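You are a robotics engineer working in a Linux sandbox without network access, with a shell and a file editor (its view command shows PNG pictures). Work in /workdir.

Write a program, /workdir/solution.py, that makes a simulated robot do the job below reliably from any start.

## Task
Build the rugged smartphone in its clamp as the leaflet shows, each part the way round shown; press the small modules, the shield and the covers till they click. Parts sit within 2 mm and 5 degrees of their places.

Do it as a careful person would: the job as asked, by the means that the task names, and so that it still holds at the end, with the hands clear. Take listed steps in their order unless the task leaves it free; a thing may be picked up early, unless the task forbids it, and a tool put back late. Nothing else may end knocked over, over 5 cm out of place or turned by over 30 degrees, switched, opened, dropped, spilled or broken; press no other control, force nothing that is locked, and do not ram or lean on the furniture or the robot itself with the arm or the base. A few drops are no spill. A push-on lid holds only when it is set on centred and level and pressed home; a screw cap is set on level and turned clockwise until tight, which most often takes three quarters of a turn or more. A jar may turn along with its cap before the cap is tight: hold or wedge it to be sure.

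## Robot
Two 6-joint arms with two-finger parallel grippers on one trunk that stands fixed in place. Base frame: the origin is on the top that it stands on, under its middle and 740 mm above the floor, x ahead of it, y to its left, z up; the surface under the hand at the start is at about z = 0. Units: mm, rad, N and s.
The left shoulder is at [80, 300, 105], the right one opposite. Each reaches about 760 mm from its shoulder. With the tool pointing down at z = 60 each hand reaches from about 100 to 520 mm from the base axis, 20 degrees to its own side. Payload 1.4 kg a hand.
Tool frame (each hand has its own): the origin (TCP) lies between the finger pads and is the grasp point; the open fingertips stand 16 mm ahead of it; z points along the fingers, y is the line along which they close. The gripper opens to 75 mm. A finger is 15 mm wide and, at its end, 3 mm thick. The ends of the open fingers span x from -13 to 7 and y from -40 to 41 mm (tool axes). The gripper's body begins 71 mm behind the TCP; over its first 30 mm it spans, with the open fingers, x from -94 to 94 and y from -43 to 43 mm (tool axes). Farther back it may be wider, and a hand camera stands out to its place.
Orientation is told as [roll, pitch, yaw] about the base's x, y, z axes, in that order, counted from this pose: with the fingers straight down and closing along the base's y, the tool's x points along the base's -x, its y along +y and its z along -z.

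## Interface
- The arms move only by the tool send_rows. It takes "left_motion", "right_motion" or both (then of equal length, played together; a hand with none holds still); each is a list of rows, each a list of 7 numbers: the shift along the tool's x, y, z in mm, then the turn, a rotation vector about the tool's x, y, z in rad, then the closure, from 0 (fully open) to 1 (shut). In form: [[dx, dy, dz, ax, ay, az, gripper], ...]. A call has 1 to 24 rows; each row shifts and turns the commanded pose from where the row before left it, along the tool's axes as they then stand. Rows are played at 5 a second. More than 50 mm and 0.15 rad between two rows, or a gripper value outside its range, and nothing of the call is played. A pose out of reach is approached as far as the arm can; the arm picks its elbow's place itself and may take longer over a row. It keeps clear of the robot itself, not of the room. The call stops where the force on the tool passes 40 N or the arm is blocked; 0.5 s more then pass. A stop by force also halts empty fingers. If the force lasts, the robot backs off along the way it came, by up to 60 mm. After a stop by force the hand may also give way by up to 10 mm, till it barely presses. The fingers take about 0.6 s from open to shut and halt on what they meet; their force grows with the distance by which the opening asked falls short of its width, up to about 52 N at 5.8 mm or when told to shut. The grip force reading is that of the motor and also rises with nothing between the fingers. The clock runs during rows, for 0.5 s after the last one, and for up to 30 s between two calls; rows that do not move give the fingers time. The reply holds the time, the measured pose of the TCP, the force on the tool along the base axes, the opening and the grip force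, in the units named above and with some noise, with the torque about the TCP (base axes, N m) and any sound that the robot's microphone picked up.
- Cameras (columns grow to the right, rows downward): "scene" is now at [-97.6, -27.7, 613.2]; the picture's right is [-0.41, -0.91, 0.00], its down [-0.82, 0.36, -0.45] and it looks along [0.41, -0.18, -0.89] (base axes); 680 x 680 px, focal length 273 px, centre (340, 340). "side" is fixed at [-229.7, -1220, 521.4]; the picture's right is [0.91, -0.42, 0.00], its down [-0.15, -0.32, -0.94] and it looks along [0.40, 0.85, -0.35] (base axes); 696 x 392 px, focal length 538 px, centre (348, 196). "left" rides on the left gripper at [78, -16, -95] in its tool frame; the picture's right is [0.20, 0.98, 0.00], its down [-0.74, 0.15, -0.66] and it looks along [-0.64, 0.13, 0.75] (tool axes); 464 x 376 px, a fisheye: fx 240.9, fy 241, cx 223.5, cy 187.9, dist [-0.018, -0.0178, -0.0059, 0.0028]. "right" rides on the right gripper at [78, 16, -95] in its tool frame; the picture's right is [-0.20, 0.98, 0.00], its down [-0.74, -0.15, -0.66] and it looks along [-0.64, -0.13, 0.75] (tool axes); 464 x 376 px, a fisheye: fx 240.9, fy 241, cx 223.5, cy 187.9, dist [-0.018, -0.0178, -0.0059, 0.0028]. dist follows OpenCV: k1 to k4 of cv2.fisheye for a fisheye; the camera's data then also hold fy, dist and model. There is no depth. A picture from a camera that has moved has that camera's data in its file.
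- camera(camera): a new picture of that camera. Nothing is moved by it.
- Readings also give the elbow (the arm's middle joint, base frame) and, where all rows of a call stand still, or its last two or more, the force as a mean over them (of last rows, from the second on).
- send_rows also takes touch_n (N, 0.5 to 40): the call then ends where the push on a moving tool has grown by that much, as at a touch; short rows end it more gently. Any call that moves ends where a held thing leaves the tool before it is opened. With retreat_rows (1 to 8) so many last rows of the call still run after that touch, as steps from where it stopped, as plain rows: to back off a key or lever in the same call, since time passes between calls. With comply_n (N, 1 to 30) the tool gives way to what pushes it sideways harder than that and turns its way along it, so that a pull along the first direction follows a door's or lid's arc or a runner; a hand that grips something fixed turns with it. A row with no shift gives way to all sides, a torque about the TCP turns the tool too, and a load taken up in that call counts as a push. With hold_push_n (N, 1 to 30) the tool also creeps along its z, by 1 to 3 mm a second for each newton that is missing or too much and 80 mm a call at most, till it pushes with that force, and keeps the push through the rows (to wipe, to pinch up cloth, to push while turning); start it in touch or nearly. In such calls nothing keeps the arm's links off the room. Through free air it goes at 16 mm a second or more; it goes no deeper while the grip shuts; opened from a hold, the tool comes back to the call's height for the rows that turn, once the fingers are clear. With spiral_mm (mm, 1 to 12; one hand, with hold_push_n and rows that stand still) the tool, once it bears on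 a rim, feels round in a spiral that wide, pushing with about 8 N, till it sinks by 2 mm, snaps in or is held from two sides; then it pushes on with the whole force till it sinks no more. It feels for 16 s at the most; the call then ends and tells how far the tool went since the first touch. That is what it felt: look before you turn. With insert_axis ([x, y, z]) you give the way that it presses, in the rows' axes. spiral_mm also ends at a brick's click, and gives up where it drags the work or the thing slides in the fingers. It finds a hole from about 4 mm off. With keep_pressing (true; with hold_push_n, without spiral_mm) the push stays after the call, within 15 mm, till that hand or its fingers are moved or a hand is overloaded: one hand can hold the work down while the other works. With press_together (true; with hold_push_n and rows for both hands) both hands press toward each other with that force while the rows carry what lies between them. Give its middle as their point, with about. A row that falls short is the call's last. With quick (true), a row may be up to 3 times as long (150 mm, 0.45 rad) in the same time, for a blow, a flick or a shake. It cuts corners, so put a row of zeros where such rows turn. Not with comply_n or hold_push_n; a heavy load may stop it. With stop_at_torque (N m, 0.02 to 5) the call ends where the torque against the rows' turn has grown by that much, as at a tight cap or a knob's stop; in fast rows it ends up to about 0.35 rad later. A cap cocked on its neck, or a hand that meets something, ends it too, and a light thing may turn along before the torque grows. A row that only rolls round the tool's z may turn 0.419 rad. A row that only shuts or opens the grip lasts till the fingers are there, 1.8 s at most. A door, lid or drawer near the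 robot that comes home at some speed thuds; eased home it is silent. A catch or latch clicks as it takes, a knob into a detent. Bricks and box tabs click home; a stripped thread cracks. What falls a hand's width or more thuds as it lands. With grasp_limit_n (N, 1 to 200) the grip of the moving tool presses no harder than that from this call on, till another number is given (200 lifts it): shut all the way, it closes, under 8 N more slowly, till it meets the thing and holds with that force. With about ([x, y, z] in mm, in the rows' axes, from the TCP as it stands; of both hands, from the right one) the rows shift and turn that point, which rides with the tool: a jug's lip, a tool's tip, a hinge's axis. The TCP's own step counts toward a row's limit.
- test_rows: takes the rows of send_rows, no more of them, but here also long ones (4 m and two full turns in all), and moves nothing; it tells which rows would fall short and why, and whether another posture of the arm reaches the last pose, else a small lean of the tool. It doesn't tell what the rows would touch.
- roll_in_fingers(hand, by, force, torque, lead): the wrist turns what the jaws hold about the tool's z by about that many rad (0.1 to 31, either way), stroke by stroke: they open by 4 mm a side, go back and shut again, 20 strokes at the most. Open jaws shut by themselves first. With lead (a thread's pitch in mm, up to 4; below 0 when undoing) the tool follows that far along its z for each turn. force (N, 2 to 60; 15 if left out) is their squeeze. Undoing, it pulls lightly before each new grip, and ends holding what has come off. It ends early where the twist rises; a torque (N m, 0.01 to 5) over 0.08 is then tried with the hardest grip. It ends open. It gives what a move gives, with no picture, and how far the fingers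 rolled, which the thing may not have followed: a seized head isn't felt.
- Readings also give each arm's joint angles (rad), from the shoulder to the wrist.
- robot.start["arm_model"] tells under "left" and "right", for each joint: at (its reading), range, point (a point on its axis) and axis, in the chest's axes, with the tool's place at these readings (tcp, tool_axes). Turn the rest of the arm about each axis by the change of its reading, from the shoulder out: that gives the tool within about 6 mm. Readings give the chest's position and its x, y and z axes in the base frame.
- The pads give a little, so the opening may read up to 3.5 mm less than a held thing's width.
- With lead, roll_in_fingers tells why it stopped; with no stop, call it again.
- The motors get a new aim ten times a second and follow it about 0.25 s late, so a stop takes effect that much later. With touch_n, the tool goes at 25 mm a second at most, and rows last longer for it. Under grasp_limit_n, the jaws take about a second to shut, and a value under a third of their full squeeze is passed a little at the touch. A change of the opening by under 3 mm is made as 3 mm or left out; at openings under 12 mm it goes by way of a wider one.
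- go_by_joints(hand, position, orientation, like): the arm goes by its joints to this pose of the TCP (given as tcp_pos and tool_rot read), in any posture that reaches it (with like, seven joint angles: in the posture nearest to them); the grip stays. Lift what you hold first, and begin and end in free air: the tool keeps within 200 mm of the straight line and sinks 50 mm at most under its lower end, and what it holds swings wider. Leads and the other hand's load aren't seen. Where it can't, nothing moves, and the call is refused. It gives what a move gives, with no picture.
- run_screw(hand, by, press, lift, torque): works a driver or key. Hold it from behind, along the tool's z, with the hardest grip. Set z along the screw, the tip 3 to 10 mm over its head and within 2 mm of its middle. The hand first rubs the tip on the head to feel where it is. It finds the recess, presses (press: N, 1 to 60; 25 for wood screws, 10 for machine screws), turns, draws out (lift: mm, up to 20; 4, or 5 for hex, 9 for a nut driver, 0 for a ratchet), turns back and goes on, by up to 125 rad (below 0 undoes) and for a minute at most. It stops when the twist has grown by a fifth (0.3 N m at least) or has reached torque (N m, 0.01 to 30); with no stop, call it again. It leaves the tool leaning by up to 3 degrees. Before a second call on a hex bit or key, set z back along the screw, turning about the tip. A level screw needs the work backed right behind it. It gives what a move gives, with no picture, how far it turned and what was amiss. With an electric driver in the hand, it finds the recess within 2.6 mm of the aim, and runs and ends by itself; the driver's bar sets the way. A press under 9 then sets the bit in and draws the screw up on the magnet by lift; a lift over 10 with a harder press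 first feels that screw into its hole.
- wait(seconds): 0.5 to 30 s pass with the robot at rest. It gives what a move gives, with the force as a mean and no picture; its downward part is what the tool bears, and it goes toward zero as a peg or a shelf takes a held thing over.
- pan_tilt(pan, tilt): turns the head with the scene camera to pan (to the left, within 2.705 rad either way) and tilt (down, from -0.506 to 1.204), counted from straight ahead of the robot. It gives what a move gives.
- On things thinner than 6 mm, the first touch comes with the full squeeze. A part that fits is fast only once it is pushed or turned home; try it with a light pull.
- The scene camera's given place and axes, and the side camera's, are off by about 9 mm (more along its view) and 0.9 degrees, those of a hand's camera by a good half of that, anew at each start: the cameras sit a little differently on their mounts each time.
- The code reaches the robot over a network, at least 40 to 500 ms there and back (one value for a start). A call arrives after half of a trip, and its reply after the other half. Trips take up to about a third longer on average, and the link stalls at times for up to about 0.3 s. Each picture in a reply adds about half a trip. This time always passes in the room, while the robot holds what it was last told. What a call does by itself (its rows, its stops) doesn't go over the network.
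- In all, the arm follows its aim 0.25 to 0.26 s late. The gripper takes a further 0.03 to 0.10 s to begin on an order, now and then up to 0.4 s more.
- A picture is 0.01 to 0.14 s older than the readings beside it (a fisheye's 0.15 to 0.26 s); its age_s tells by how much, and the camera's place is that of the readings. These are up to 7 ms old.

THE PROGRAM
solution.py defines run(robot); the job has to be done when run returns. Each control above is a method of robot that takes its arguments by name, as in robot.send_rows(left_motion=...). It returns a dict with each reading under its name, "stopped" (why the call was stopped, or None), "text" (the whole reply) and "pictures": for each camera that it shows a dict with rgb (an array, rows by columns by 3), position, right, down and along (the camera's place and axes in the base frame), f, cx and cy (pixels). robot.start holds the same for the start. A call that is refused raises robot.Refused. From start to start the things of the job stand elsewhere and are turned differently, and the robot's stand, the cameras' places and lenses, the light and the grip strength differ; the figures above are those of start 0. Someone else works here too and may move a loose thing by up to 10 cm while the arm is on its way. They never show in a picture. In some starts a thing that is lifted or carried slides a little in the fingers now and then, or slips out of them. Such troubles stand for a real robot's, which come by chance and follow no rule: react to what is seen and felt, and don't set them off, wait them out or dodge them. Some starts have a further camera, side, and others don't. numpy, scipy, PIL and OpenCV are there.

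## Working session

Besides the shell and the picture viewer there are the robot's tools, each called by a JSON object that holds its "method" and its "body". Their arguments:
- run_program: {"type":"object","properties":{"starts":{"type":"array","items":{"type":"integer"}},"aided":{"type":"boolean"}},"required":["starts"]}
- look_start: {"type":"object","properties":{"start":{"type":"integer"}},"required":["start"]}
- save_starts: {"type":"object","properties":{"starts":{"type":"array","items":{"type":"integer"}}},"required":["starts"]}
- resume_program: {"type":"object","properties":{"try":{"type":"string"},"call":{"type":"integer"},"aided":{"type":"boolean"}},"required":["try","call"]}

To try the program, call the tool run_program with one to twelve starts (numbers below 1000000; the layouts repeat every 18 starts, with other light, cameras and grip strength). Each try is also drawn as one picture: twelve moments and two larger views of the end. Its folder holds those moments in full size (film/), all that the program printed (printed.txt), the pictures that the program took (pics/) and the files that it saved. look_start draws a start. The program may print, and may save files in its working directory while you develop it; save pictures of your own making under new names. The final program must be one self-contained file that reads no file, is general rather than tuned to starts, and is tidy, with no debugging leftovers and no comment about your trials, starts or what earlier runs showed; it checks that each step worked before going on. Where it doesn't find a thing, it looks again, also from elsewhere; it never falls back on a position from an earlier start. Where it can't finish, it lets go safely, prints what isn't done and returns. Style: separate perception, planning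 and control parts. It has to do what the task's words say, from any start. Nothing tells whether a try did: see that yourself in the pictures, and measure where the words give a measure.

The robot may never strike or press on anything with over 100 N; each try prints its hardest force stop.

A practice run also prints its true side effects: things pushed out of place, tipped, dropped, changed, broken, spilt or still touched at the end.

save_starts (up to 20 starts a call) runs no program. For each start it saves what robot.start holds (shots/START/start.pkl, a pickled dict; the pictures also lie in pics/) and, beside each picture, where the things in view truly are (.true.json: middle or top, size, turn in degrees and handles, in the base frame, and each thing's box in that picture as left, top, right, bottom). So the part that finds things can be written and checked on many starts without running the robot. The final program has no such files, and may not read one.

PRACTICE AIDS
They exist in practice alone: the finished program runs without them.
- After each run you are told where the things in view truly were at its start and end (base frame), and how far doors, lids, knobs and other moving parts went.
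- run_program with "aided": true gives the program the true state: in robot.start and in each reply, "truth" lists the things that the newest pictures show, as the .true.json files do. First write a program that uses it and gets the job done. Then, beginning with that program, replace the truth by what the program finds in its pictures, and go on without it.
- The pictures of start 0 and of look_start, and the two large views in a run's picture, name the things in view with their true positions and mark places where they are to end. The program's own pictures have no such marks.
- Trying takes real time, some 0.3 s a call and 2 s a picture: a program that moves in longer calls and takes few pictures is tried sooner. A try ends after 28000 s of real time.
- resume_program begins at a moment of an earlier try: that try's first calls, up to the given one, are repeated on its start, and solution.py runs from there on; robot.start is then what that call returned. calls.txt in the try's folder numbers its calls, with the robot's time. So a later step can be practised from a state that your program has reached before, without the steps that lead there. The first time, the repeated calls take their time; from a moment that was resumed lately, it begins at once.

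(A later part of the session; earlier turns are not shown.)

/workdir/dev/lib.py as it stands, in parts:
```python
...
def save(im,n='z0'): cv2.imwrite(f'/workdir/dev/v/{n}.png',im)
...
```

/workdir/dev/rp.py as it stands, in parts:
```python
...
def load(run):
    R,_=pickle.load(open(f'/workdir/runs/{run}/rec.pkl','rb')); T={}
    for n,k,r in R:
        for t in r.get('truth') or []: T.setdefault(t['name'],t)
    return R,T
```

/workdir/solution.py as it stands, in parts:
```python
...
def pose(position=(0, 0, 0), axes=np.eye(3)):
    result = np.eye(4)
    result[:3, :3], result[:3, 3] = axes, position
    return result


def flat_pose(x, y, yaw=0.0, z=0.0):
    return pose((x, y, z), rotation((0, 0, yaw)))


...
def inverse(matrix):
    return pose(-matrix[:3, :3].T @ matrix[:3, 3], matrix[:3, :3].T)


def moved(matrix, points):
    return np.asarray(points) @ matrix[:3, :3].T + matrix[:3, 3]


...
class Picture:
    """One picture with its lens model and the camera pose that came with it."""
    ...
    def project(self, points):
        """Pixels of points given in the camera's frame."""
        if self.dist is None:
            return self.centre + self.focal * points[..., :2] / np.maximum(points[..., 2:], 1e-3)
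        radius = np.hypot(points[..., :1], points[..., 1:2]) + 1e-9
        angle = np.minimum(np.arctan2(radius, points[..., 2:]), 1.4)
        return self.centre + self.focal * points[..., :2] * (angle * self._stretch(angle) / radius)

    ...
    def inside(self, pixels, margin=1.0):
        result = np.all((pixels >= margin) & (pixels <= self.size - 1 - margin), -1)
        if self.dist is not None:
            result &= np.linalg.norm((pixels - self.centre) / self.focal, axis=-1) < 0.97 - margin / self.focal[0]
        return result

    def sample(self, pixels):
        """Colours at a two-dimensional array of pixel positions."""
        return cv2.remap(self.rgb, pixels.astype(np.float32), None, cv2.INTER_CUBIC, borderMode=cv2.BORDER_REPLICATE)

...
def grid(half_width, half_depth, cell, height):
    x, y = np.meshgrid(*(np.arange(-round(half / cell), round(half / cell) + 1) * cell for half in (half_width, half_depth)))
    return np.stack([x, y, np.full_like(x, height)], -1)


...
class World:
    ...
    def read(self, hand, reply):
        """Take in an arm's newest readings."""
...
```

{"method": "run_program", "body": {"starts": [1000,1001,1002,1003,1004,1005,1006,1007,1008,1009,1010,1011]}}

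```text
start 1000: the program ran to its end; ended at 1337 s after 933 calls; force stops 0; side effects: none; picture: runs/033_start1000/film.png
truly, at the start (base frame, mm): green main board middle [293.0, 115.0, 4.0], turned -107.0 degrees; silver battery middle [175.0, 174.0, 5.0], turned 115.0 degrees; large black camera middle [238.0, 317.0, 4.0], turned 26.0 degrees; gold camera middle [464.0, 219.0, 4.0], turned 160.0 degrees; small teal camera middle [487.0, 450.0, 4.0], turned 7.0 degrees; white earpiece middle [285.0, 418.0, 4.0], turned -170.0 degrees; loudspeaker middle [377.0, -216.0, 4.0], turned 71.0 degrees; blue charging module middle [471.0, 284.0, 4.0], turned 96.0 degrees; yellow card reader middle [420.0, -26.0, 3.0], turned 95.0 degrees; silver buzzer middle [298.0, 11.0, 3.0], turned -154.0 degrees; red headphone jack middle [371.0, 295.0, 4.0], turned 105.0 degrees; black camera cover middle [479.0, -228.0, 7.0], turned 163.0 degrees; grey speaker cover middle [443.0, -117.0, 7.0], turned -129.0 degrees; orange battery door middle [242.0, -183.0, 7.0], turned -156.0 degrees; copper shield middle [303.0, 491.0, 3.0], turned 118.0 degrees; leaflet middle [612.0, 137.0, 133.0], turned -90.0 degrees
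truly, at the end (base frame, mm): green main board middle [375.0, 193.0, 22.0], turned -90.0 degrees; silver battery middle [375.0, 147.0, 23.0], turned -90.0 degrees; large black camera middle [398.0, 218.0, 23.0], turned 0.0 degrees; gold camera middle [378.0, 218.0, 23.0], turned -90.0 degrees; small teal camera middle [362.0, 218.0, 23.0], turned 0.0 degrees; white earpiece middle [347.0, 218.0, 22.0], turned 90.0 degrees; blue charging module middle [368.0, 80.0, 22.0], turned 90.0 degrees; yellow card reader middle [370.0, 104.0, 21.0], turned 180.0 degrees; silver buzzer middle [349.0, 103.0, 21.0], turned 90.0 degrees; red headphone jack middle [348.0, 81.0, 22.0], turned 90.0 degrees; black camera cover middle [375.0, 204.0, 28.0], turned -90.0 degrees; grey speaker cover middle [375.0, 93.0, 28.0], turned -90.0 degrees; orange battery door middle [375.0, 147.0, 28.0], turned -90.0 degrees; copper shield middle [368.0, 193.0, 24.0], turned 90.0 degrees
Setback: the grey speaker cover did not go in.
The phone is built.

start 1001: the program ran to its end; ended at 1014 s after 729 calls; force stops 0; side effects: none; picture: runs/033_start1001/film.png
truly, at the start (base frame, mm): green main board middle [345.0, 225.0, 4.0], turned -167.0 degrees; silver battery middle [160.0, 230.0, 5.0], turned -76.0 degrees; large black camera middle [214.0, 103.0, 4.0], turned 54.0 degrees; gold camera middle [249.0, 139.0, 4.0], turned -163.0 degrees; small teal camera middle [443.0, 39.0, 4.0], turned 55.0 degrees; white earpiece middle [318.0, 126.0, 4.0], turned -122.0 degrees; loudspeaker middle [312.0, -103.0, 4.0], turned 71.0 degrees; blue charging module middle [279.0, 69.0, 4.0], turned -140.0 degrees; yellow card reader middle [462.0, 136.0, 3.0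], turned -151.0 degrees; silver buzzer middle [404.0, 184.0, 3.0], turned 30.0 degrees; red headphone jack middle [128.0, -157.0, 4.0], turned -17.0 degrees; black camera cover middle [107.0, 14.0, 7.0], turned -139.0 degrees; grey speaker cover middle [475.0, -224.0, 7.0], turned 126.0 degrees; orange battery door middle [289.0, -394.0, 7.0], turned -1.0 degrees; copper shield middle [283.0, 15.0, 3.0], turned -94.0 degrees; leaflet middle [622.0, 66.0, 133.0], turned -90.0 degrees
truly, at the end (base frame, mm): green main board middle [375.0, 93.0, 22.0], turned -90.0 degrees; silver battery middle [375.0, 47.0, 23.0], turned -90.0 degrees; large black camera middle [398.0, 118.0, 23.0], turned -90.0 degrees; gold camera middle [378.0, 118.0, 23.0], turned -90.0 degrees; white earpiece middle [347.0, 118.0, 22.0], turned 90.0 degrees; loudspeaker middle [395.0, -6.0, 22.0], turned 91.0 degrees; blue charging module middle [368.0, -20.0, 22.0], turned -90.0 degrees; yellow card reader middle [370.0, 4.0, 21.0], turned 179.0 degrees; silver buzzer middle [349.0, 3.0, 21.0], turned 90.0 degrees; red headphone jack middle [348.0, -19.0, 22.0], turned 90.0 degrees; black camera cover middle [375.0, 104.0, 28.0], turned -90.0 degrees; grey speaker cover middle [375.0, -7.0, 28.0], turned -90.0 degrees; orange battery door middle [375.0, 47.0, 28.0], turned 90.0 degrees; copper shield middle [368.0, 93.0, 24.0], turned -90.0 degrees
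Setback: no good grip on the white earpiece.
The phone is built.

start 1002: the program ran to its end; ended at 1269 s after 923 calls; force stops 0; side effects: none; picture: runs/033_start1002/film.png
truly, at the start (base frame, mm): green main board middle [514.0, 233.0, 4.0], turned -159.0 degrees; silver battery middle [125.0, 184.0, 5.0], turned 142.0 degrees; large black camera middle [395.0, 168.0, 4.0], turned -108.0 degrees; gold camera middle [137.0, 34.0, 4.0], turned -140.0 degrees; small teal camera middle [398.0, -202.0, 4.0], turned -179.0 degrees; white earpiece middle [419.0, 312.0, 4.0], turned 138.0 degrees; loudspeaker middle [391.0, -467.0, 4.0], turned 144.0 degrees; blue charging module middle [388.0, 123.0, 4.0], turned -41.0 degrees; yellow card reader middle [259.0, -77.0, 3.0], turned 167.0 degrees; silver buzzer middle [470.0, 22.0, 3.0], turned -164.0 degrees; black camera cover middle [342.0, -236.0, 7.0], turned -11.0 degrees; grey speaker cover middle [328.0, -361.0, 7.0], turned 123.0 degrees; orange battery door middle [516.0, -353.0, 7.0], turned 118.0 degrees; copper shield middle [255.0, 80.0, 3.0], turned 72.0 degrees; leaflet middle [624.0, -50.0, 133.0], turned -90.0 degrees
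truly, at the end (base frame, mm): green main board middle [375.0, -7.0, 22.0], turned -90.0 degrees; silver battery middle [375.0, -53.0, 23.0], turned -90.0 degrees; large black camera middle [398.0, 18.0, 23.0], turned 90.0 degrees; gold camera middle [378.0, 18.0, 23.0], turned -91.0 degrees; small teal camera middle [362.0, 18.0, 23.0], turned 90.0 degrees; white earpiece middle [347.0, 18.0, 22.0], turned 90.0 degrees; loudspeaker middle [395.0, -106.0, 22.0], turned -90.0 degrees; blue charging module middle [368.0, -120.0, 22.0], turned 90.0 degrees; yellow card reader middle [370.0, -96.0, 21.0], turned 90.0 degrees; silver buzzer middle [349.0, -97.0, 21.0], turned -90.0 degrees; red headphone jack middle [348.0, -119.0, 22.0], turned 90.0 degrees; black camera cover middle [375.0, 4.0, 28.0], turned -90.0 degrees; grey speaker cover middle [375.0, -107.0, 28.0], turned -90.0 degrees; orange battery door middle [375.0, -53.0, 28.0], turned -90.0 degrees; copper shield middle [368.0, -7.0, 24.0], turned 90.0 degrees
Setback: the loudspeaker did not go in.
The phone is built.

start 1003: the program ran to its end; ended at 1295 s after 913 calls; force stops 0; side effects: none; picture: runs/033_start1003/film.png
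truly, at the start (base frame, mm): green main board middle [233.0, -7.0, 4.0], turned 169.0 degrees; silver battery middle [395.0, 163.0, 5.0], turned 17.0 degrees; large black camera middle [58.0, 63.0, 4.0], turned 116.0 degrees; gold camera middle [239.0, -90.0, 4.0], turned -76.0 degrees; small teal camera middle [152.0, -76.0, 4.0], turned -82.0 degrees; white earpiece middle [424.0, 77.0, 4.0], turned 46.0 degrees; loudspeaker middle [193.0, -365.0, 4.0], turned -139.0 degrees; blue charging module middle [209.0, -139.0, 4.0], turned 25.0 degrees; yellow card reader middle [236.0, -271.0, 3.0], turned -159.0 degrees; silver buzzer middle [432.0, -28.0, 3.0], turned -5.0 degrees; black camera cover middle [366.0, -213.0, 7.0], turned -42.0 degrees; grey speaker cover middle [323.0, -403.0, 7.0], turned 106.0 degrees; orange battery door middle [454.0, -367.0, 7.0], turned -122.0 degrees; copper shield middle [404.0, 271.0, 3.0], turned -7.0 degrees; leaflet middle [564.0, 28.0, 133.0], turned -91.0 degrees
truly, at the end (base frame, mm): green main board middle [325.0, 43.0, 22.0], turned -90.0 degrees; silver battery middle [325.0, -3.0, 23.0], turned -90.0 degrees; large black camera middle [348.0, 68.0, 23.0], turned 90.0 degrees; gold camera middle [328.0, 68.0, 23.0], turned 90.0 degrees; small teal camera middle [312.0, 68.0, 23.0], turned -90.0 degrees; white earpiece middle [297.0, 68.0, 22.0], turned 90.0 degrees; loudspeaker middle [345.0, -56.0, 22.0], turned -90.0 degrees; blue charging module middle [318.0, -70.0, 22.0], turned 90.0 degrees; yellow card reader middle [320.0, -46.0, 21.0], turned 91.0 degrees; black camera cover middle [325.0, 54.0, 28.0], turned -90.0 degrees; grey speaker cover middle [325.0, -57.0, 28.0], turned -90.0 degrees;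 orange battery door middle [325.0, -3.0, 28.0], turned -90.0 degrees; copper shield middle [318.0, 43.0, 24.0], turned -90.0 degrees
Setback: the orange battery door did not go in.
The phone is built.

start 1004: the program ran to its end; ended at 1294 s after 786 calls; force stops 0; side effects: none; picture: runs/033_start1004/film.png
truly, at the start (base frame, mm): green main board middle [397.0, 30.0, 4.0], turned 8.0 degrees; silver battery middle [233.0, 367.0, 5.0], turned 161.0 degrees; large black camera middle [185.0, 271.0, 4.0], turned 96.0 degrees; gold camera middle [82.0, 2.0, 4.0], turned 108.0 degrees; white earpiece middle [259.0, 104.0, 4.0], turned 125.0 degrees; loudspeaker middle [108.0, 111.0, 4.0], turned 36.0 degrees; blue charging module middle [367.0, 200.0, 4.0], turned 135.0 degrees; yellow card reader middle [275.0, -100.0, 3.0], turned 98.0 degrees; silver buzzer middle [118.0, 53.0, 3.0], turned -8.0 degrees; red headphone jack middle [417.0, 86.0, 4.0], turned 160.0 degrees; black camera cover middle [486.0, -256.0, 7.0], turned -42.0 degrees; grey speaker cover middle [116.0, -161.0, 7.0], turned 107.0 degrees; orange battery door middle [342.0, -279.0, 7.0], turned -10.0 degrees; copper shield middle [241.0, 223.0, 3.0], turned -120.0 degrees; leaflet middle [574.0, 50.0, 133.0], turned -90.0 degrees
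truly, at the end (base frame, mm): green main board middle [325.0, 93.0, 22.0], turned -90.0 degrees; silver battery middle [325.0, 47.0, 23.0], turned -90.0 degrees; large black camera middle [348.0, 118.0, 23.0], turned -90.0 degrees; gold camera middle [328.0, 118.0, 23.0], turned 179.0 degrees; white earpiece middle [297.0, 118.0, 22.0], turned -90.0 degrees; loudspeaker middle [345.0, -6.0, 22.0], turned -90.0 degrees; blue charging module middle [318.0, -20.0, 22.0], turned 90.0 degrees; yellow card reader middle [320.0, 4.0, 21.0], turned 0.0 degrees; silver buzzer middle [299.0, 3.0, 21.0], turned 90.0 degrees; red headphone jack middle [298.0, -19.0, 22.0], turned 90.0 degrees; black camera cover middle [325.0, 104.0, 28.0], turned -90.0 degrees; grey speaker cover middle [325.0, -7.0, 28.0], turned -89.0 degrees; orange battery door middle [325.0, 47.0, 28.0], turned -90.0 degrees; copper shield middle [318.0, 93.0, 24.0], turned -90.0 degrees
Setback: no good grip on the white earpiece.
Setback: the grey speaker cover is not where it was.
The phone is built.

start 1005: the program ran to its end; ended at 1333 s after 859 calls; force stops 0; side effects: none; picture: runs/033_start1005/film.png
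truly, at the start (base frame, mm): green main board middle [233.0, 362.0, 4.0], turned -147.0 degrees; silver battery middle [423.0, 425.0, 5.0], turned 102.0 degrees; large black camera middle [241.0, -39.0, 4.0], turned 166.0 degrees; gold camera middle [400.0, 308.0, 4.0], turned -69.0 degrees; small teal camera middle [147.0, 180.0, 4.0], turned 64.0 degrees; white earpiece middle [331.0, 190.0, 4.0], turned 120.0 degrees; loudspeaker middle [234.0, -183.0, 4.0], turned -132.0 degrees; blue charging module middle [408.0, 209.0, 4.0], turned -103.0 degrees; yellow card reader middle [292.0, 178.0, 3.0], turned 55.0 degrees; silver buzzer middle [433.0, -118.0, 3.0], turned 137.0 degrees; red headphone jack middle [168.0, 137.0, 4.0], turned 147.0 degrees; black camera cover middle [338.0, -177.0, 7.0], turned 158.0 degrees; grey speaker cover middle [216.0, 75.0, 7.0], turned 74.0 degrees; orange battery door middle [474.0, -248.0, 7.0], turned 119.0 degrees; copper shield middle [193.0, 183.0, 3.0], turned -107.0 degrees; leaflet middle [611.0, 90.0, 133.0], turned -92.0 degrees
truly, at the end (base frame, mm): green main board middle [375.0, 93.0, 22.0], turned -90.0 degrees; silver battery middle [375.0, 47.0, 23.0], turned -90.0 degrees; large black camera middle [398.0, 118.0, 23.0], turned 180.0 degrees; gold camera middle [378.0, 118.0, 23.0], turned 179.0 degrees; small teal camera middle [362.0, 118.0, 23.0], turned 0.0 degrees; white earpiece middle [348.0, 118.0, 22.0], turned 90.0 degrees; loudspeaker middle [395.0, -6.0, 22.0], turned 90.0 degrees; blue charging module middle [368.0, -20.0, 22.0], turned 90.0 degrees; yellow card reader middle [370.0, 4.0, 21.0], turned 0.0 degrees; silver buzzer middle [349.0, 3.0, 21.0], turned -90.0 degrees; red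 headphone jack middle [348.0, -19.0, 22.0], turned -90.0 degrees; black camera cover middle [375.0, 104.0, 28.0], turned -90.0 degrees; grey speaker cover middle [375.0, -7.0, 28.0], turned -90.0 degrees; orange battery door middle [375.0, 47.0, 28.0], turned 90.0 degrees; copper shield middle [368.0, 93.0, 24.0], turned -90.0 degrees
The phone is built.

start 1006: the program ran to its end; ended at 1372 s after 944 calls; force stops 0; side effects: none; picture: runs/033_start1006/film.png
truly, at the start (base frame, mm): green main board middle [212.0, 320.0, 4.0], turned -9.0 degrees; silver battery middle [288.0, -19.0, 5.0], turned -94.0 degrees; large black camera middle [303.0, 148.0, 4.0], turned 142.0 degrees; gold camera middle [280.0, 88.0, 4.0], turned -90.0 degrees; small teal camera middle [212.0, -51.0, 4.0], turned 10.0 degrees; white earpiece middle [456.0, -195.0, 4.0], turned -122.0 degrees; loudspeaker middle [462.0, 26.0, 4.0], turned 19.0 degrees; blue charging module middle [579.0, -309.0, 4.0], turned 35.0 degrees; yellow card reader middle [461.0, -123.0, 3.0], turned 111.0 degrees; silver buzzer middle [232.0, -383.0, 3.0], turned 69.0 degrees; red headphone jack middle [133.0, 201.0, 4.0], turned 21.0 degrees; black camera cover middle [214.0, -283.0, 7.0], turned -9.0 degrees; grey speaker cover middle [337.0, -236.0, 7.0], turned -146.0 degrees; orange battery door middle [372.0, -450.0, 7.0], turned 148.0 degrees; copper shield middle [478.0, 265.0, 3.0], turned 63.0 degrees; leaflet middle [624.0, -50.0, 133.0], turned -90.0 degrees
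truly, at the end (base frame, mm): green main board middle [375.0, -7.0, 22.0], turned -90.0 degrees; silver battery middle [375.0, -53.0, 23.0], turned -90.0 degrees; large black camera middle [398.0, 18.0, 23.0], turned 0.0 degrees; gold camera middle [378.0, 18.0, 23.0], turned 0.0 degrees; small teal camera middle [362.0, 18.0, 23.0], turned -1.0 degrees; white earpiece middle [347.0, 18.0, 22.0], turned -89.0 degrees; loudspeaker middle [395.0, -106.0, 22.0], turned -90.0 degrees; blue charging module middle [368.0, -120.0, 22.0], turned -90.0 degrees; yellow card reader middle [370.0, -96.0, 21.0], turned -180.0 degrees; silver buzzer middle [349.0, -97.0, 21.0], turned 90.0 degrees; red headphone jack middle [348.0, -119.0, 22.0], turned 90.0 degrees; black camera cover middle [375.0, 4.0, 28.0], turned -90.0 degrees; grey speaker cover middle [375.0, -107.0, 28.0], turned -90.0 degrees; orange battery door middle [375.0, -53.0, 28.0], turned -90.0 degrees; copper shield middle [368.0, -7.0, 24.0], turned 90.0 degrees
Setback: the small teal camera slipped out of the fingers.
Setback: the blue charging module did not go in.
The phone is built.

start 1007: the program ran to its end; ended at 1202 s after 764 calls; force stops 0; side effects: none; picture: runs/033_start1007/film.png
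truly, at the start (base frame, mm): green main board middle [294.0, 186.0, 4.0], turned -144.0 degrees; silver battery middle [197.0, 377.0, 5.0], turned 135.0 degrees; large black camera middle [424.0, 209.0, 4.0], turned 70.0 degrees; gold camera middle [384.0, 270.0, 4.0], turned 137.0 degrees; small teal camera middle [464.0, -54.0, 4.0], turned 178.0 degrees; white earpiece middle [468.0, 77.0, 4.0], turned 102.0 degrees; loudspeaker middle [377.0, -149.0, 4.0], turned 5.0 degrees; blue charging module middle [207.0, 194.0, 4.0], turned -18.0 degrees; yellow card reader middle [382.0, -103.0, 3.0], turned -45.0 degrees; silver buzzer middle [461.0, -246.0, 3.0], turned -5.0 degrees; red headphone jack middle [294.0, -33.0, 4.0], turned -58.0 degrees; black camera cover middle [253.0, -321.0, 7.0], turned -63.0 degrees; grey speaker cover middle [254.0, -118.0, 7.0], turned -109.0 degrees; orange battery door middle [387.0, -316.0, 7.0], turned 26.0 degrees; copper shield middle [412.0, 371.0, 3.0], turned -81.0 degrees; leaflet middle [592.0, 59.0, 133.0], turned -88.0 degrees
truly, at the end (base frame, mm): green main board middle [375.0, 93.0, 22.0], turned -90.0 degrees; silver battery middle [375.0, 47.0, 23.0], turned -90.0 degrees; large black camera middle [398.0, 118.0, 23.0], turned -90.0 degrees; gold camera middle [378.0, 118.0, 23.0], turned 180.0 degrees; small teal camera middle [362.0, 118.0, 23.0], turned -180.0 degrees; white earpiece middle [347.0, 118.0, 22.0], turned -90.0 degrees; loudspeaker middle [395.0, -6.0, 22.0], turned -90.0 degrees; yellow card reader middle [370.0, 4.0, 21.0], turned -89.0 degrees; silver buzzer middle [349.0, 3.0, 21.0], turned 91.0 degrees; red headphone jack middle [348.0, -19.0, 22.0], turned 90.0 degrees; black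 camera cover middle [375.0, 104.0, 28.0], turned -90.0 degrees; grey speaker cover middle [375.0, -7.0, 28.0], turned -90.0 degrees; orange battery door middle [375.0, 47.0, 28.0], turned 90.0 degrees; copper shield middle [368.0, 93.0, 24.0], turned -90.0 degrees
The phone is built.

start 1008: the program ran to its end; ended at 1003 s after 674 calls; force stops 0; side effects: none; picture: runs/033_start1008/film.png
truly, at the start (base frame, mm): green main board middle [193.0, 18.0, 4.0], turned 5.0 degrees; silver battery middle [109.0, 69.0, 5.0], turned 41.0 degrees; large black camera middle [351.0, -106.0, 4.0], turned -136.0 degrees; gold camera middle [322.0, 42.0, 4.0], turned 40.0 degrees; small teal camera middle [164.0, -233.0, 4.0], turned -169.0 degrees; white earpiece middle [374.0, -7.0, 4.0], turned -77.0 degrees; loudspeaker middle [355.0, -204.0, 4.0], turned -64.0 degrees; blue charging module middle [355.0, -276.0, 4.0], turned -103.0 degrees; yellow card reader middle [244.0, -436.0, 3.0], turned -24.0 degrees; silver buzzer middle [186.0, -473.0, 3.0], turned 51.0 degrees; red headphone jack middle [187.0, -87.0, 4.0], turned -59.0 degrees; black camera cover middle [378.0, -391.0, 7.0], turned 180.0 degrees; grey speaker cover middle [278.0, -334.0, 7.0], turned -164.0 degrees; orange battery door middle [174.0, -348.0, 7.0], turned 157.0 degrees; copper shield middle [172.0, 164.0, 3.0], turned 75.0 degrees; leaflet middle [511.0, -123.0, 133.0], turned -91.0 degrees
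truly, at the end (base frame, mm): green main board middle [275.0, -57.0, 22.0], turned -90.0 degrees; silver battery middle [275.0, -103.0, 23.0], turned -90.0 degrees; large black camera middle [298.0, -32.0, 23.0], turned -179.0 degrees; gold camera middle [278.0, -32.0, 23.0], turned 90.0 degrees; small teal camera middle [262.0, -32.0, 23.0], turned 90.0 degrees; white earpiece middle [247.0, -32.0, 22.0], turned -90.0 degrees; loudspeaker middle [295.0, -156.0, 22.0], turned -90.0 degrees; blue charging module middle [268.0, -170.0, 22.0], turned 90.0 degrees; yellow card reader middle [270.0, -146.0, 21.0], turned -89.0 degrees; silver buzzer middle [249.0, -147.0, 21.0], turned 90.0 degrees; red headphone jack middle [248.0, -169.0, 22.0], turned 90.0 degrees; black camera cover middle [275.0, -46.0, 28.0], turned -90.0 degrees; grey speaker cover middle [275.0, -157.0, 28.0], turned -90.0 degrees; orange battery door middle [275.0, -103.0, 28.0], turned 90.0 degrees; copper shield middle [268.0, -57.0, 24.0], turned 90.0 degrees; leaflet middle [511.0, -123.0, 133.0], turned -91.0 degrees
Setback: no good grip on the blue charging module.
The phone is built.

start 1009: the program ran to its end; ended at 1075 s after 759 calls; force stops 0; side effects: none; picture: runs/033_start1009/film.png
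truly, at the start (base frame, mm): green main board middle [128.0, 168.0, 4.0], turned 86.0 degrees; silver battery middle [303.0, 325.0, 5.0], turned 86.0 degrees; large black camera middle [377.0, 208.0, 4.0], turned -62.0 degrees; gold camera middle [219.0, 167.0, 4.0], turned 7.0 degrees; small teal camera middle [385.0, 63.0, 4.0], turned 86.0 degrees; white earpiece middle [298.0, 137.0, 4.0], turned 38.0 degrees; loudspeaker middle [179.0, 75.0, 4.0], turned 15.0 degrees; blue charging module middle [272.0, -253.0, 4.0], turned -155.0 degrees; yellow card reader middle [220.0, -312.0, 3.0], turned -167.0 degrees; silver buzzer middle [170.0, -59.0, 3.0], turned 61.0 degrees; red headphone jack middle [359.0, 23.0, 4.0], turned 16.0 degrees; black camera cover middle [311.0, -165.0, 7.0], turned 8.0 degrees; grey speaker cover middle [324.0, -372.0, 7.0], turned 87.0 degrees; orange battery door middle [187.0, -231.0, 7.0], turned 131.0 degrees; copper shield middle [199.0, 293.0, 3.0], turned 34.0 degrees; leaflet middle [524.0, 0.0, 133.0], turned -90.0 degrees
truly, at the end (base frame, mm): green main board middle [275.0, 43.0, 22.0], turned -90.0 degrees; silver battery middle [275.0, -3.0, 23.0], turned -90.0 degrees; large black camera middle [298.0, 68.0, 23.0], turned -90.0 degrees; gold camera middle [278.0, 68.0, 23.0], turned 90.0 degrees; loudspeaker middle [295.0, -56.0, 22.0], turned -90.0 degrees; blue charging module middle [268.0, -70.0, 22.0], turned -90.0 degrees; yellow card reader middle [270.0, -46.0, 21.0], turned 91.0 degrees; silver buzzer middle [249.0, -47.0, 21.0], turned 91.0 degrees; black camera cover middle [275.0, 54.0, 28.0], turned -90.0 degrees; grey speaker cover middle [275.0, -57.0, 28.0], turned -90.0 degrees; orange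 battery door middle [275.0, -3.0, 28.0], turned -90.0 degrees; copper shield middle [268.0, 43.0, 24.0], turned 90.0 degrees
Setback: no good grip on the white earpiece.
Setback: no good grip on the white earpiece.
Setback: the orange battery door did not go in.
The phone is built.

start 1010: the program ran to its end; ended at 1192 s after 766 calls; force stops 0; side effects: none; picture: runs/033_start1010/film.png
truly, at the start (base frame, mm): green main board middle [306.0, 23.0, 4.0], turned -35.0 degrees; silver battery middle [378.0, 258.0, 5.0], turned 152.0 degrees; large black camera middle [427.0, 456.0, 4.0], turned 39.0 degrees; gold camera middle [435.0, 54.0, 4.0], turned -167.0 degrees; small teal camera middle [219.0, 19.0, 4.0], turned -147.0 degrees; white earpiece middle [227.0, 457.0, 4.0], turned 57.0 degrees; loudspeaker middle [447.0, 108.0, 4.0], turned 142.0 degrees; blue charging module middle [370.0, -94.0, 4.0], turned -178.0 degrees; yellow card reader middle [440.0, -36.0, 3.0], turned -139.0 degrees; silver buzzer middle [221.0, 102.0, 3.0], turned 122.0 degrees; red headphone jack middle [306.0, 215.0, 4.0], turned 79.0 degrees; black camera cover middle [186.0, -127.0, 7.0], turned 48.0 degrees; grey speaker cover middle [378.0, -183.0, 7.0], turned -151.0 degrees; orange battery door middle [411.0, -294.0, 7.0], turned -153.0 degrees; copper shield middle [259.0, 219.0, 3.0], turned -20.0 degrees; leaflet middle [600.0, -20.0, 133.0], turned -92.0 degrees
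truly, at the end (base frame, mm): green main board middle [375.0, 93.0, 22.0], turned -90.0 degrees; silver battery middle [375.0, 47.0, 23.0], turned -90.0 degrees; large black camera middle [398.0, 118.0, 23.0], turned 180.0 degrees; gold camera middle [378.0, 118.0, 23.0], turned -180.0 degrees; small teal camera middle [362.0, 118.0, 23.0], turned 180.0 degrees; white earpiece middle [347.0, 118.0, 22.0], turned -90.0 degrees; loudspeaker middle [395.0, -6.0, 22.0], turned -90.0 degrees; blue charging module middle [368.0, -20.0, 22.0], turned -90.0 degrees; yellow card reader middle [370.0, 4.0, 21.0], turned 90.0 degrees; silver buzzer middle [349.0, 3.0, 21.0], turned 90.0 degrees; red headphone jack middle [348.0, -19.0, 22.0], turned -90.0 degrees; black camera cover middle [375.0, 105.0, 28.0], turned -90.0 degrees; grey speaker cover middle [375.0, -7.0, 28.0], turned -90.0 degrees; orange battery door middle [375.0, 47.0, 28.0], turned 90.0 degrees; copper shield middle [368.0, 93.0, 24.0], turned -90.0 degrees
The phone is built.

start 1011: the program ran to its end; ended at 1198 s after 814 calls; force stops 0; side effects: none; picture: runs/033_start1011/film.png
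truly, at the start (base frame, mm): green main board middle [514.0, 317.0, 4.0], turned 96.0 degrees; silver battery middle [192.0, 316.0, 5.0], turned 25.0 degrees; large black camera middle [171.0, 51.0, 4.0], turned -134.0 degrees; gold camera middle [279.0, 176.0, 4.0], turned 75.0 degrees; small teal camera middle [347.0, 210.0, 4.0], turned -114.0 degrees; white earpiece middle [443.0, -44.0, 4.0], turned -134.0 degrees; loudspeaker middle [487.0, -295.0, 4.0], turned -160.0 degrees; blue charging module middle [465.0, 123.0, 4.0], turned 169.0 degrees; yellow card reader middle [452.0, -7.0, 3.0], turned -104.0 degrees; silver buzzer middle [465.0, -89.0, 3.0], turned 179.0 degrees; red headphone jack middle [293.0, 306.0, 4.0], turned 41.0 degrees; black camera cover middle [311.0, -327.0, 7.0], turned 62.0 degrees; grey speaker cover middle [192.0, -179.0, 7.0], turned -36.0 degrees; orange battery door middle [381.0, -176.0, 7.0], turned -24.0 degrees; copper shield middle [363.0, 266.0, 3.0], turned -39.0 degrees; leaflet middle [615.0, 31.0, 133.0], turned -89.0 degrees
truly, at the end (base frame, mm): green main board middle [375.0, 93.0, 22.0], turned -90.0 degrees; silver battery middle [375.0, 47.0, 23.0], turned -90.0 degrees; gold camera middle [378.0, 118.0, 23.0], turned 0.0 degrees; small teal camera middle [362.0, 118.0, 23.0], turned 180.0 degrees; loudspeaker middle [395.0, -6.0, 22.0], turned -90.0 degrees; blue charging module middle [368.0, -20.0, 22.0], turned 90.0 degrees; yellow card reader middle [370.0, 4.0, 21.0], turned 180.0 degrees; silver buzzer middle [349.0, 3.0, 21.0], turned -90.0 degrees; red headphone jack middle [348.0, -19.0, 22.0], turned -90.0 degrees; black camera cover middle [375.0, 104.0, 28.0], turned -90.0 degrees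; grey speaker cover middle [375.0, -7.0, 28.0], turned -90.0 degrees; orange battery door middle [375.0, 47.0, 28.0], turned 90.0 degrees; copper shield middle [368.0, 93.0, 24.0], turned -90.0 degrees
The phone is built.
```

```bash
cd /workdir && python - <<'EOF'
from PIL import Image, ImageDraw
import glob
W=Image.new('RGB',(4*400,3*400))
for i,r in enumerate(sorted(glob.glob('runs/033_*'))):
    im=Image.open(r+'/film.png').crop((120,600,520,1000)); ImageDraw.Draw(im).text((5,5),r[-4:],fill='red'); W.paste(im,((i%4)*400,(i//4)*400))
W.save('pics/ends_033.png')
EOF
ls pics | grep -i "leaf" ; ls dev | grep -i leaf; cmp solution.py runs/033_start1011/solution.py && echo same; grep -n "slip\|left the tool" runs/033_start1006/calls.txt | head -3; head -c 600 runs/033_start1006/calls.txt
```

```text
same
1 1.5 s go_by_joints
2 3.9 s send_rows
3 5.3 s go_by_joints
4 7.8 s send_rows
5 7.9 s camera
6 12.8 s send_rows
7 12.9 s camera
8 15.8 s send_rows
9 15.8 s camera
10 19.8 s send_rows
11 19.9 s camera
12 22.6 s send_rows
13 22.7 s camera
14 27.3 s send_rows
15 31.3 s send_rows
16 31.4 s camera
17 34.2 s send_rows
18 34.2 s camera
19 38.2 s send_rows
20 38.3 s camera
21 41.0 s send_rows
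22 41.1 s camera
23 47.6 s send_rows
24 50.4 s send_rows
25 50.5 s camera
26 56.0 s send_rows
27 56.1 s camera
28 62.8 s send_rows
29 68.0 s send_rows
30 68.1 s camera
31 74.3 s send_rows
32 79.5 s send_rows
33 7
```

View /workdir/pics/ends_033.png

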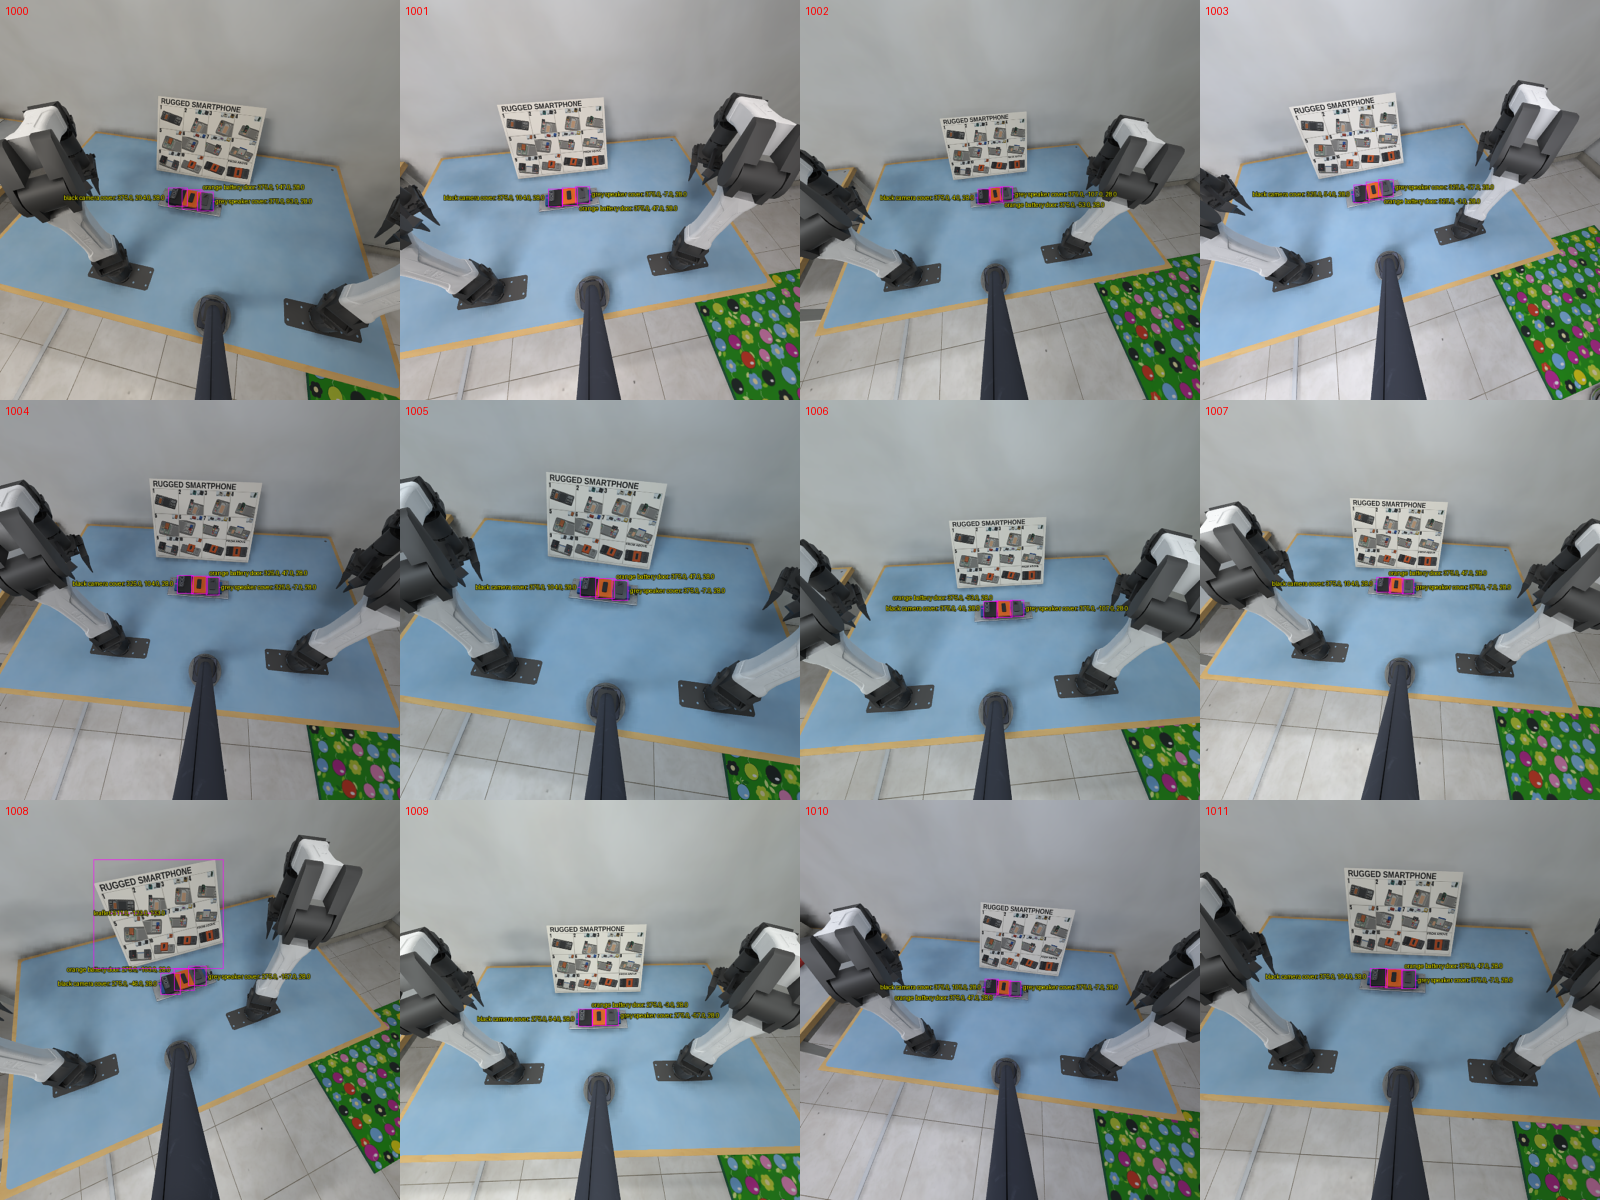

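```bash
cd /workdir && ls runs/033_start1003/pics | head -4; cat > dev/inside.py <<'EOF'
# for each try: the picture in which most of the inner parts show together, rectified to a top view
import glob,json,sys,re,numpy as np,cv2
from PIL import Image,ImageDraw
exec(open('/workdir/solution.py').read())
PH={1000:(375,150),1001:(375,50),1002:(375,-50),1003:(325,0),1004:(325,50),1005:(375,50),1006:(375,-50),1007:(375,50),1008:(275,-100),1009:(275,0),1010:(375,50),1011:(375,50)}
W=Image.new('RGB',(3*520,4*280))
for i,(s,c) in enumerate(PH.items()):
    ph=flat_pose(*c,-np.pi/2); pts=moved(ph,grid(103.8,55.8,0.4,25)[::-1]); best=None
    fs=sorted(glob.glob(f'/workdir/runs/033_start{s}/pics/*_[lr]*.png'),key=lambda f:int(re.findall(r'(\d+)_',f.split('/')[-1])[0]))
    for f in fs[len(fs)//2:]:
        d=json.load(open(f[:-4]+'.json')); d['rgb']=np.array(Image.open(f).convert('RGB')); p=Picture(d)
        if np.linalg.norm(p.pose[:2,3]-c)>150: continue
        px=p.project(moved(inverse(p.pose),pts)); im=np.uint8(np.clip(p.sample(px),0,255)*p.inside(px)[...,None]); h=cv2.cvtColor(im,cv2.COLOR_RGB2HSV).astype(int)
        n=lambda a,b,x0,x1:((h[...,0]>=a)&(h[...,0]<=b)&(h[...,1]>110)&(h[...,2]>50))[:,x0:x1].sum()
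        sc=np.prod(np.minimum([n(0,5,380,520),n(20,32,320,460),n(128,150,320,460),n(80,95,30,160),n(105,118,200,340)],[150,150,80,60,400])+1.0)*(1+p.inside(px).mean())*(1+(h[...,2]>75).mean())**3
        if best is None or sc>best[0]: best=sc,im,f
    im=Image.fromarray(best[1]); ImageDraw.Draw(im).text((4,4),f'{s} '+best[2].split('/')[-1],fill='red'); W.paste(im,((i%3)*520,(i//3)*280))
W.save('/workdir/pics/inside_033.png')
EOF
python dev/inside.py
```

```text
000_left.json
000_left.png
000_right.json
000_right.png
```

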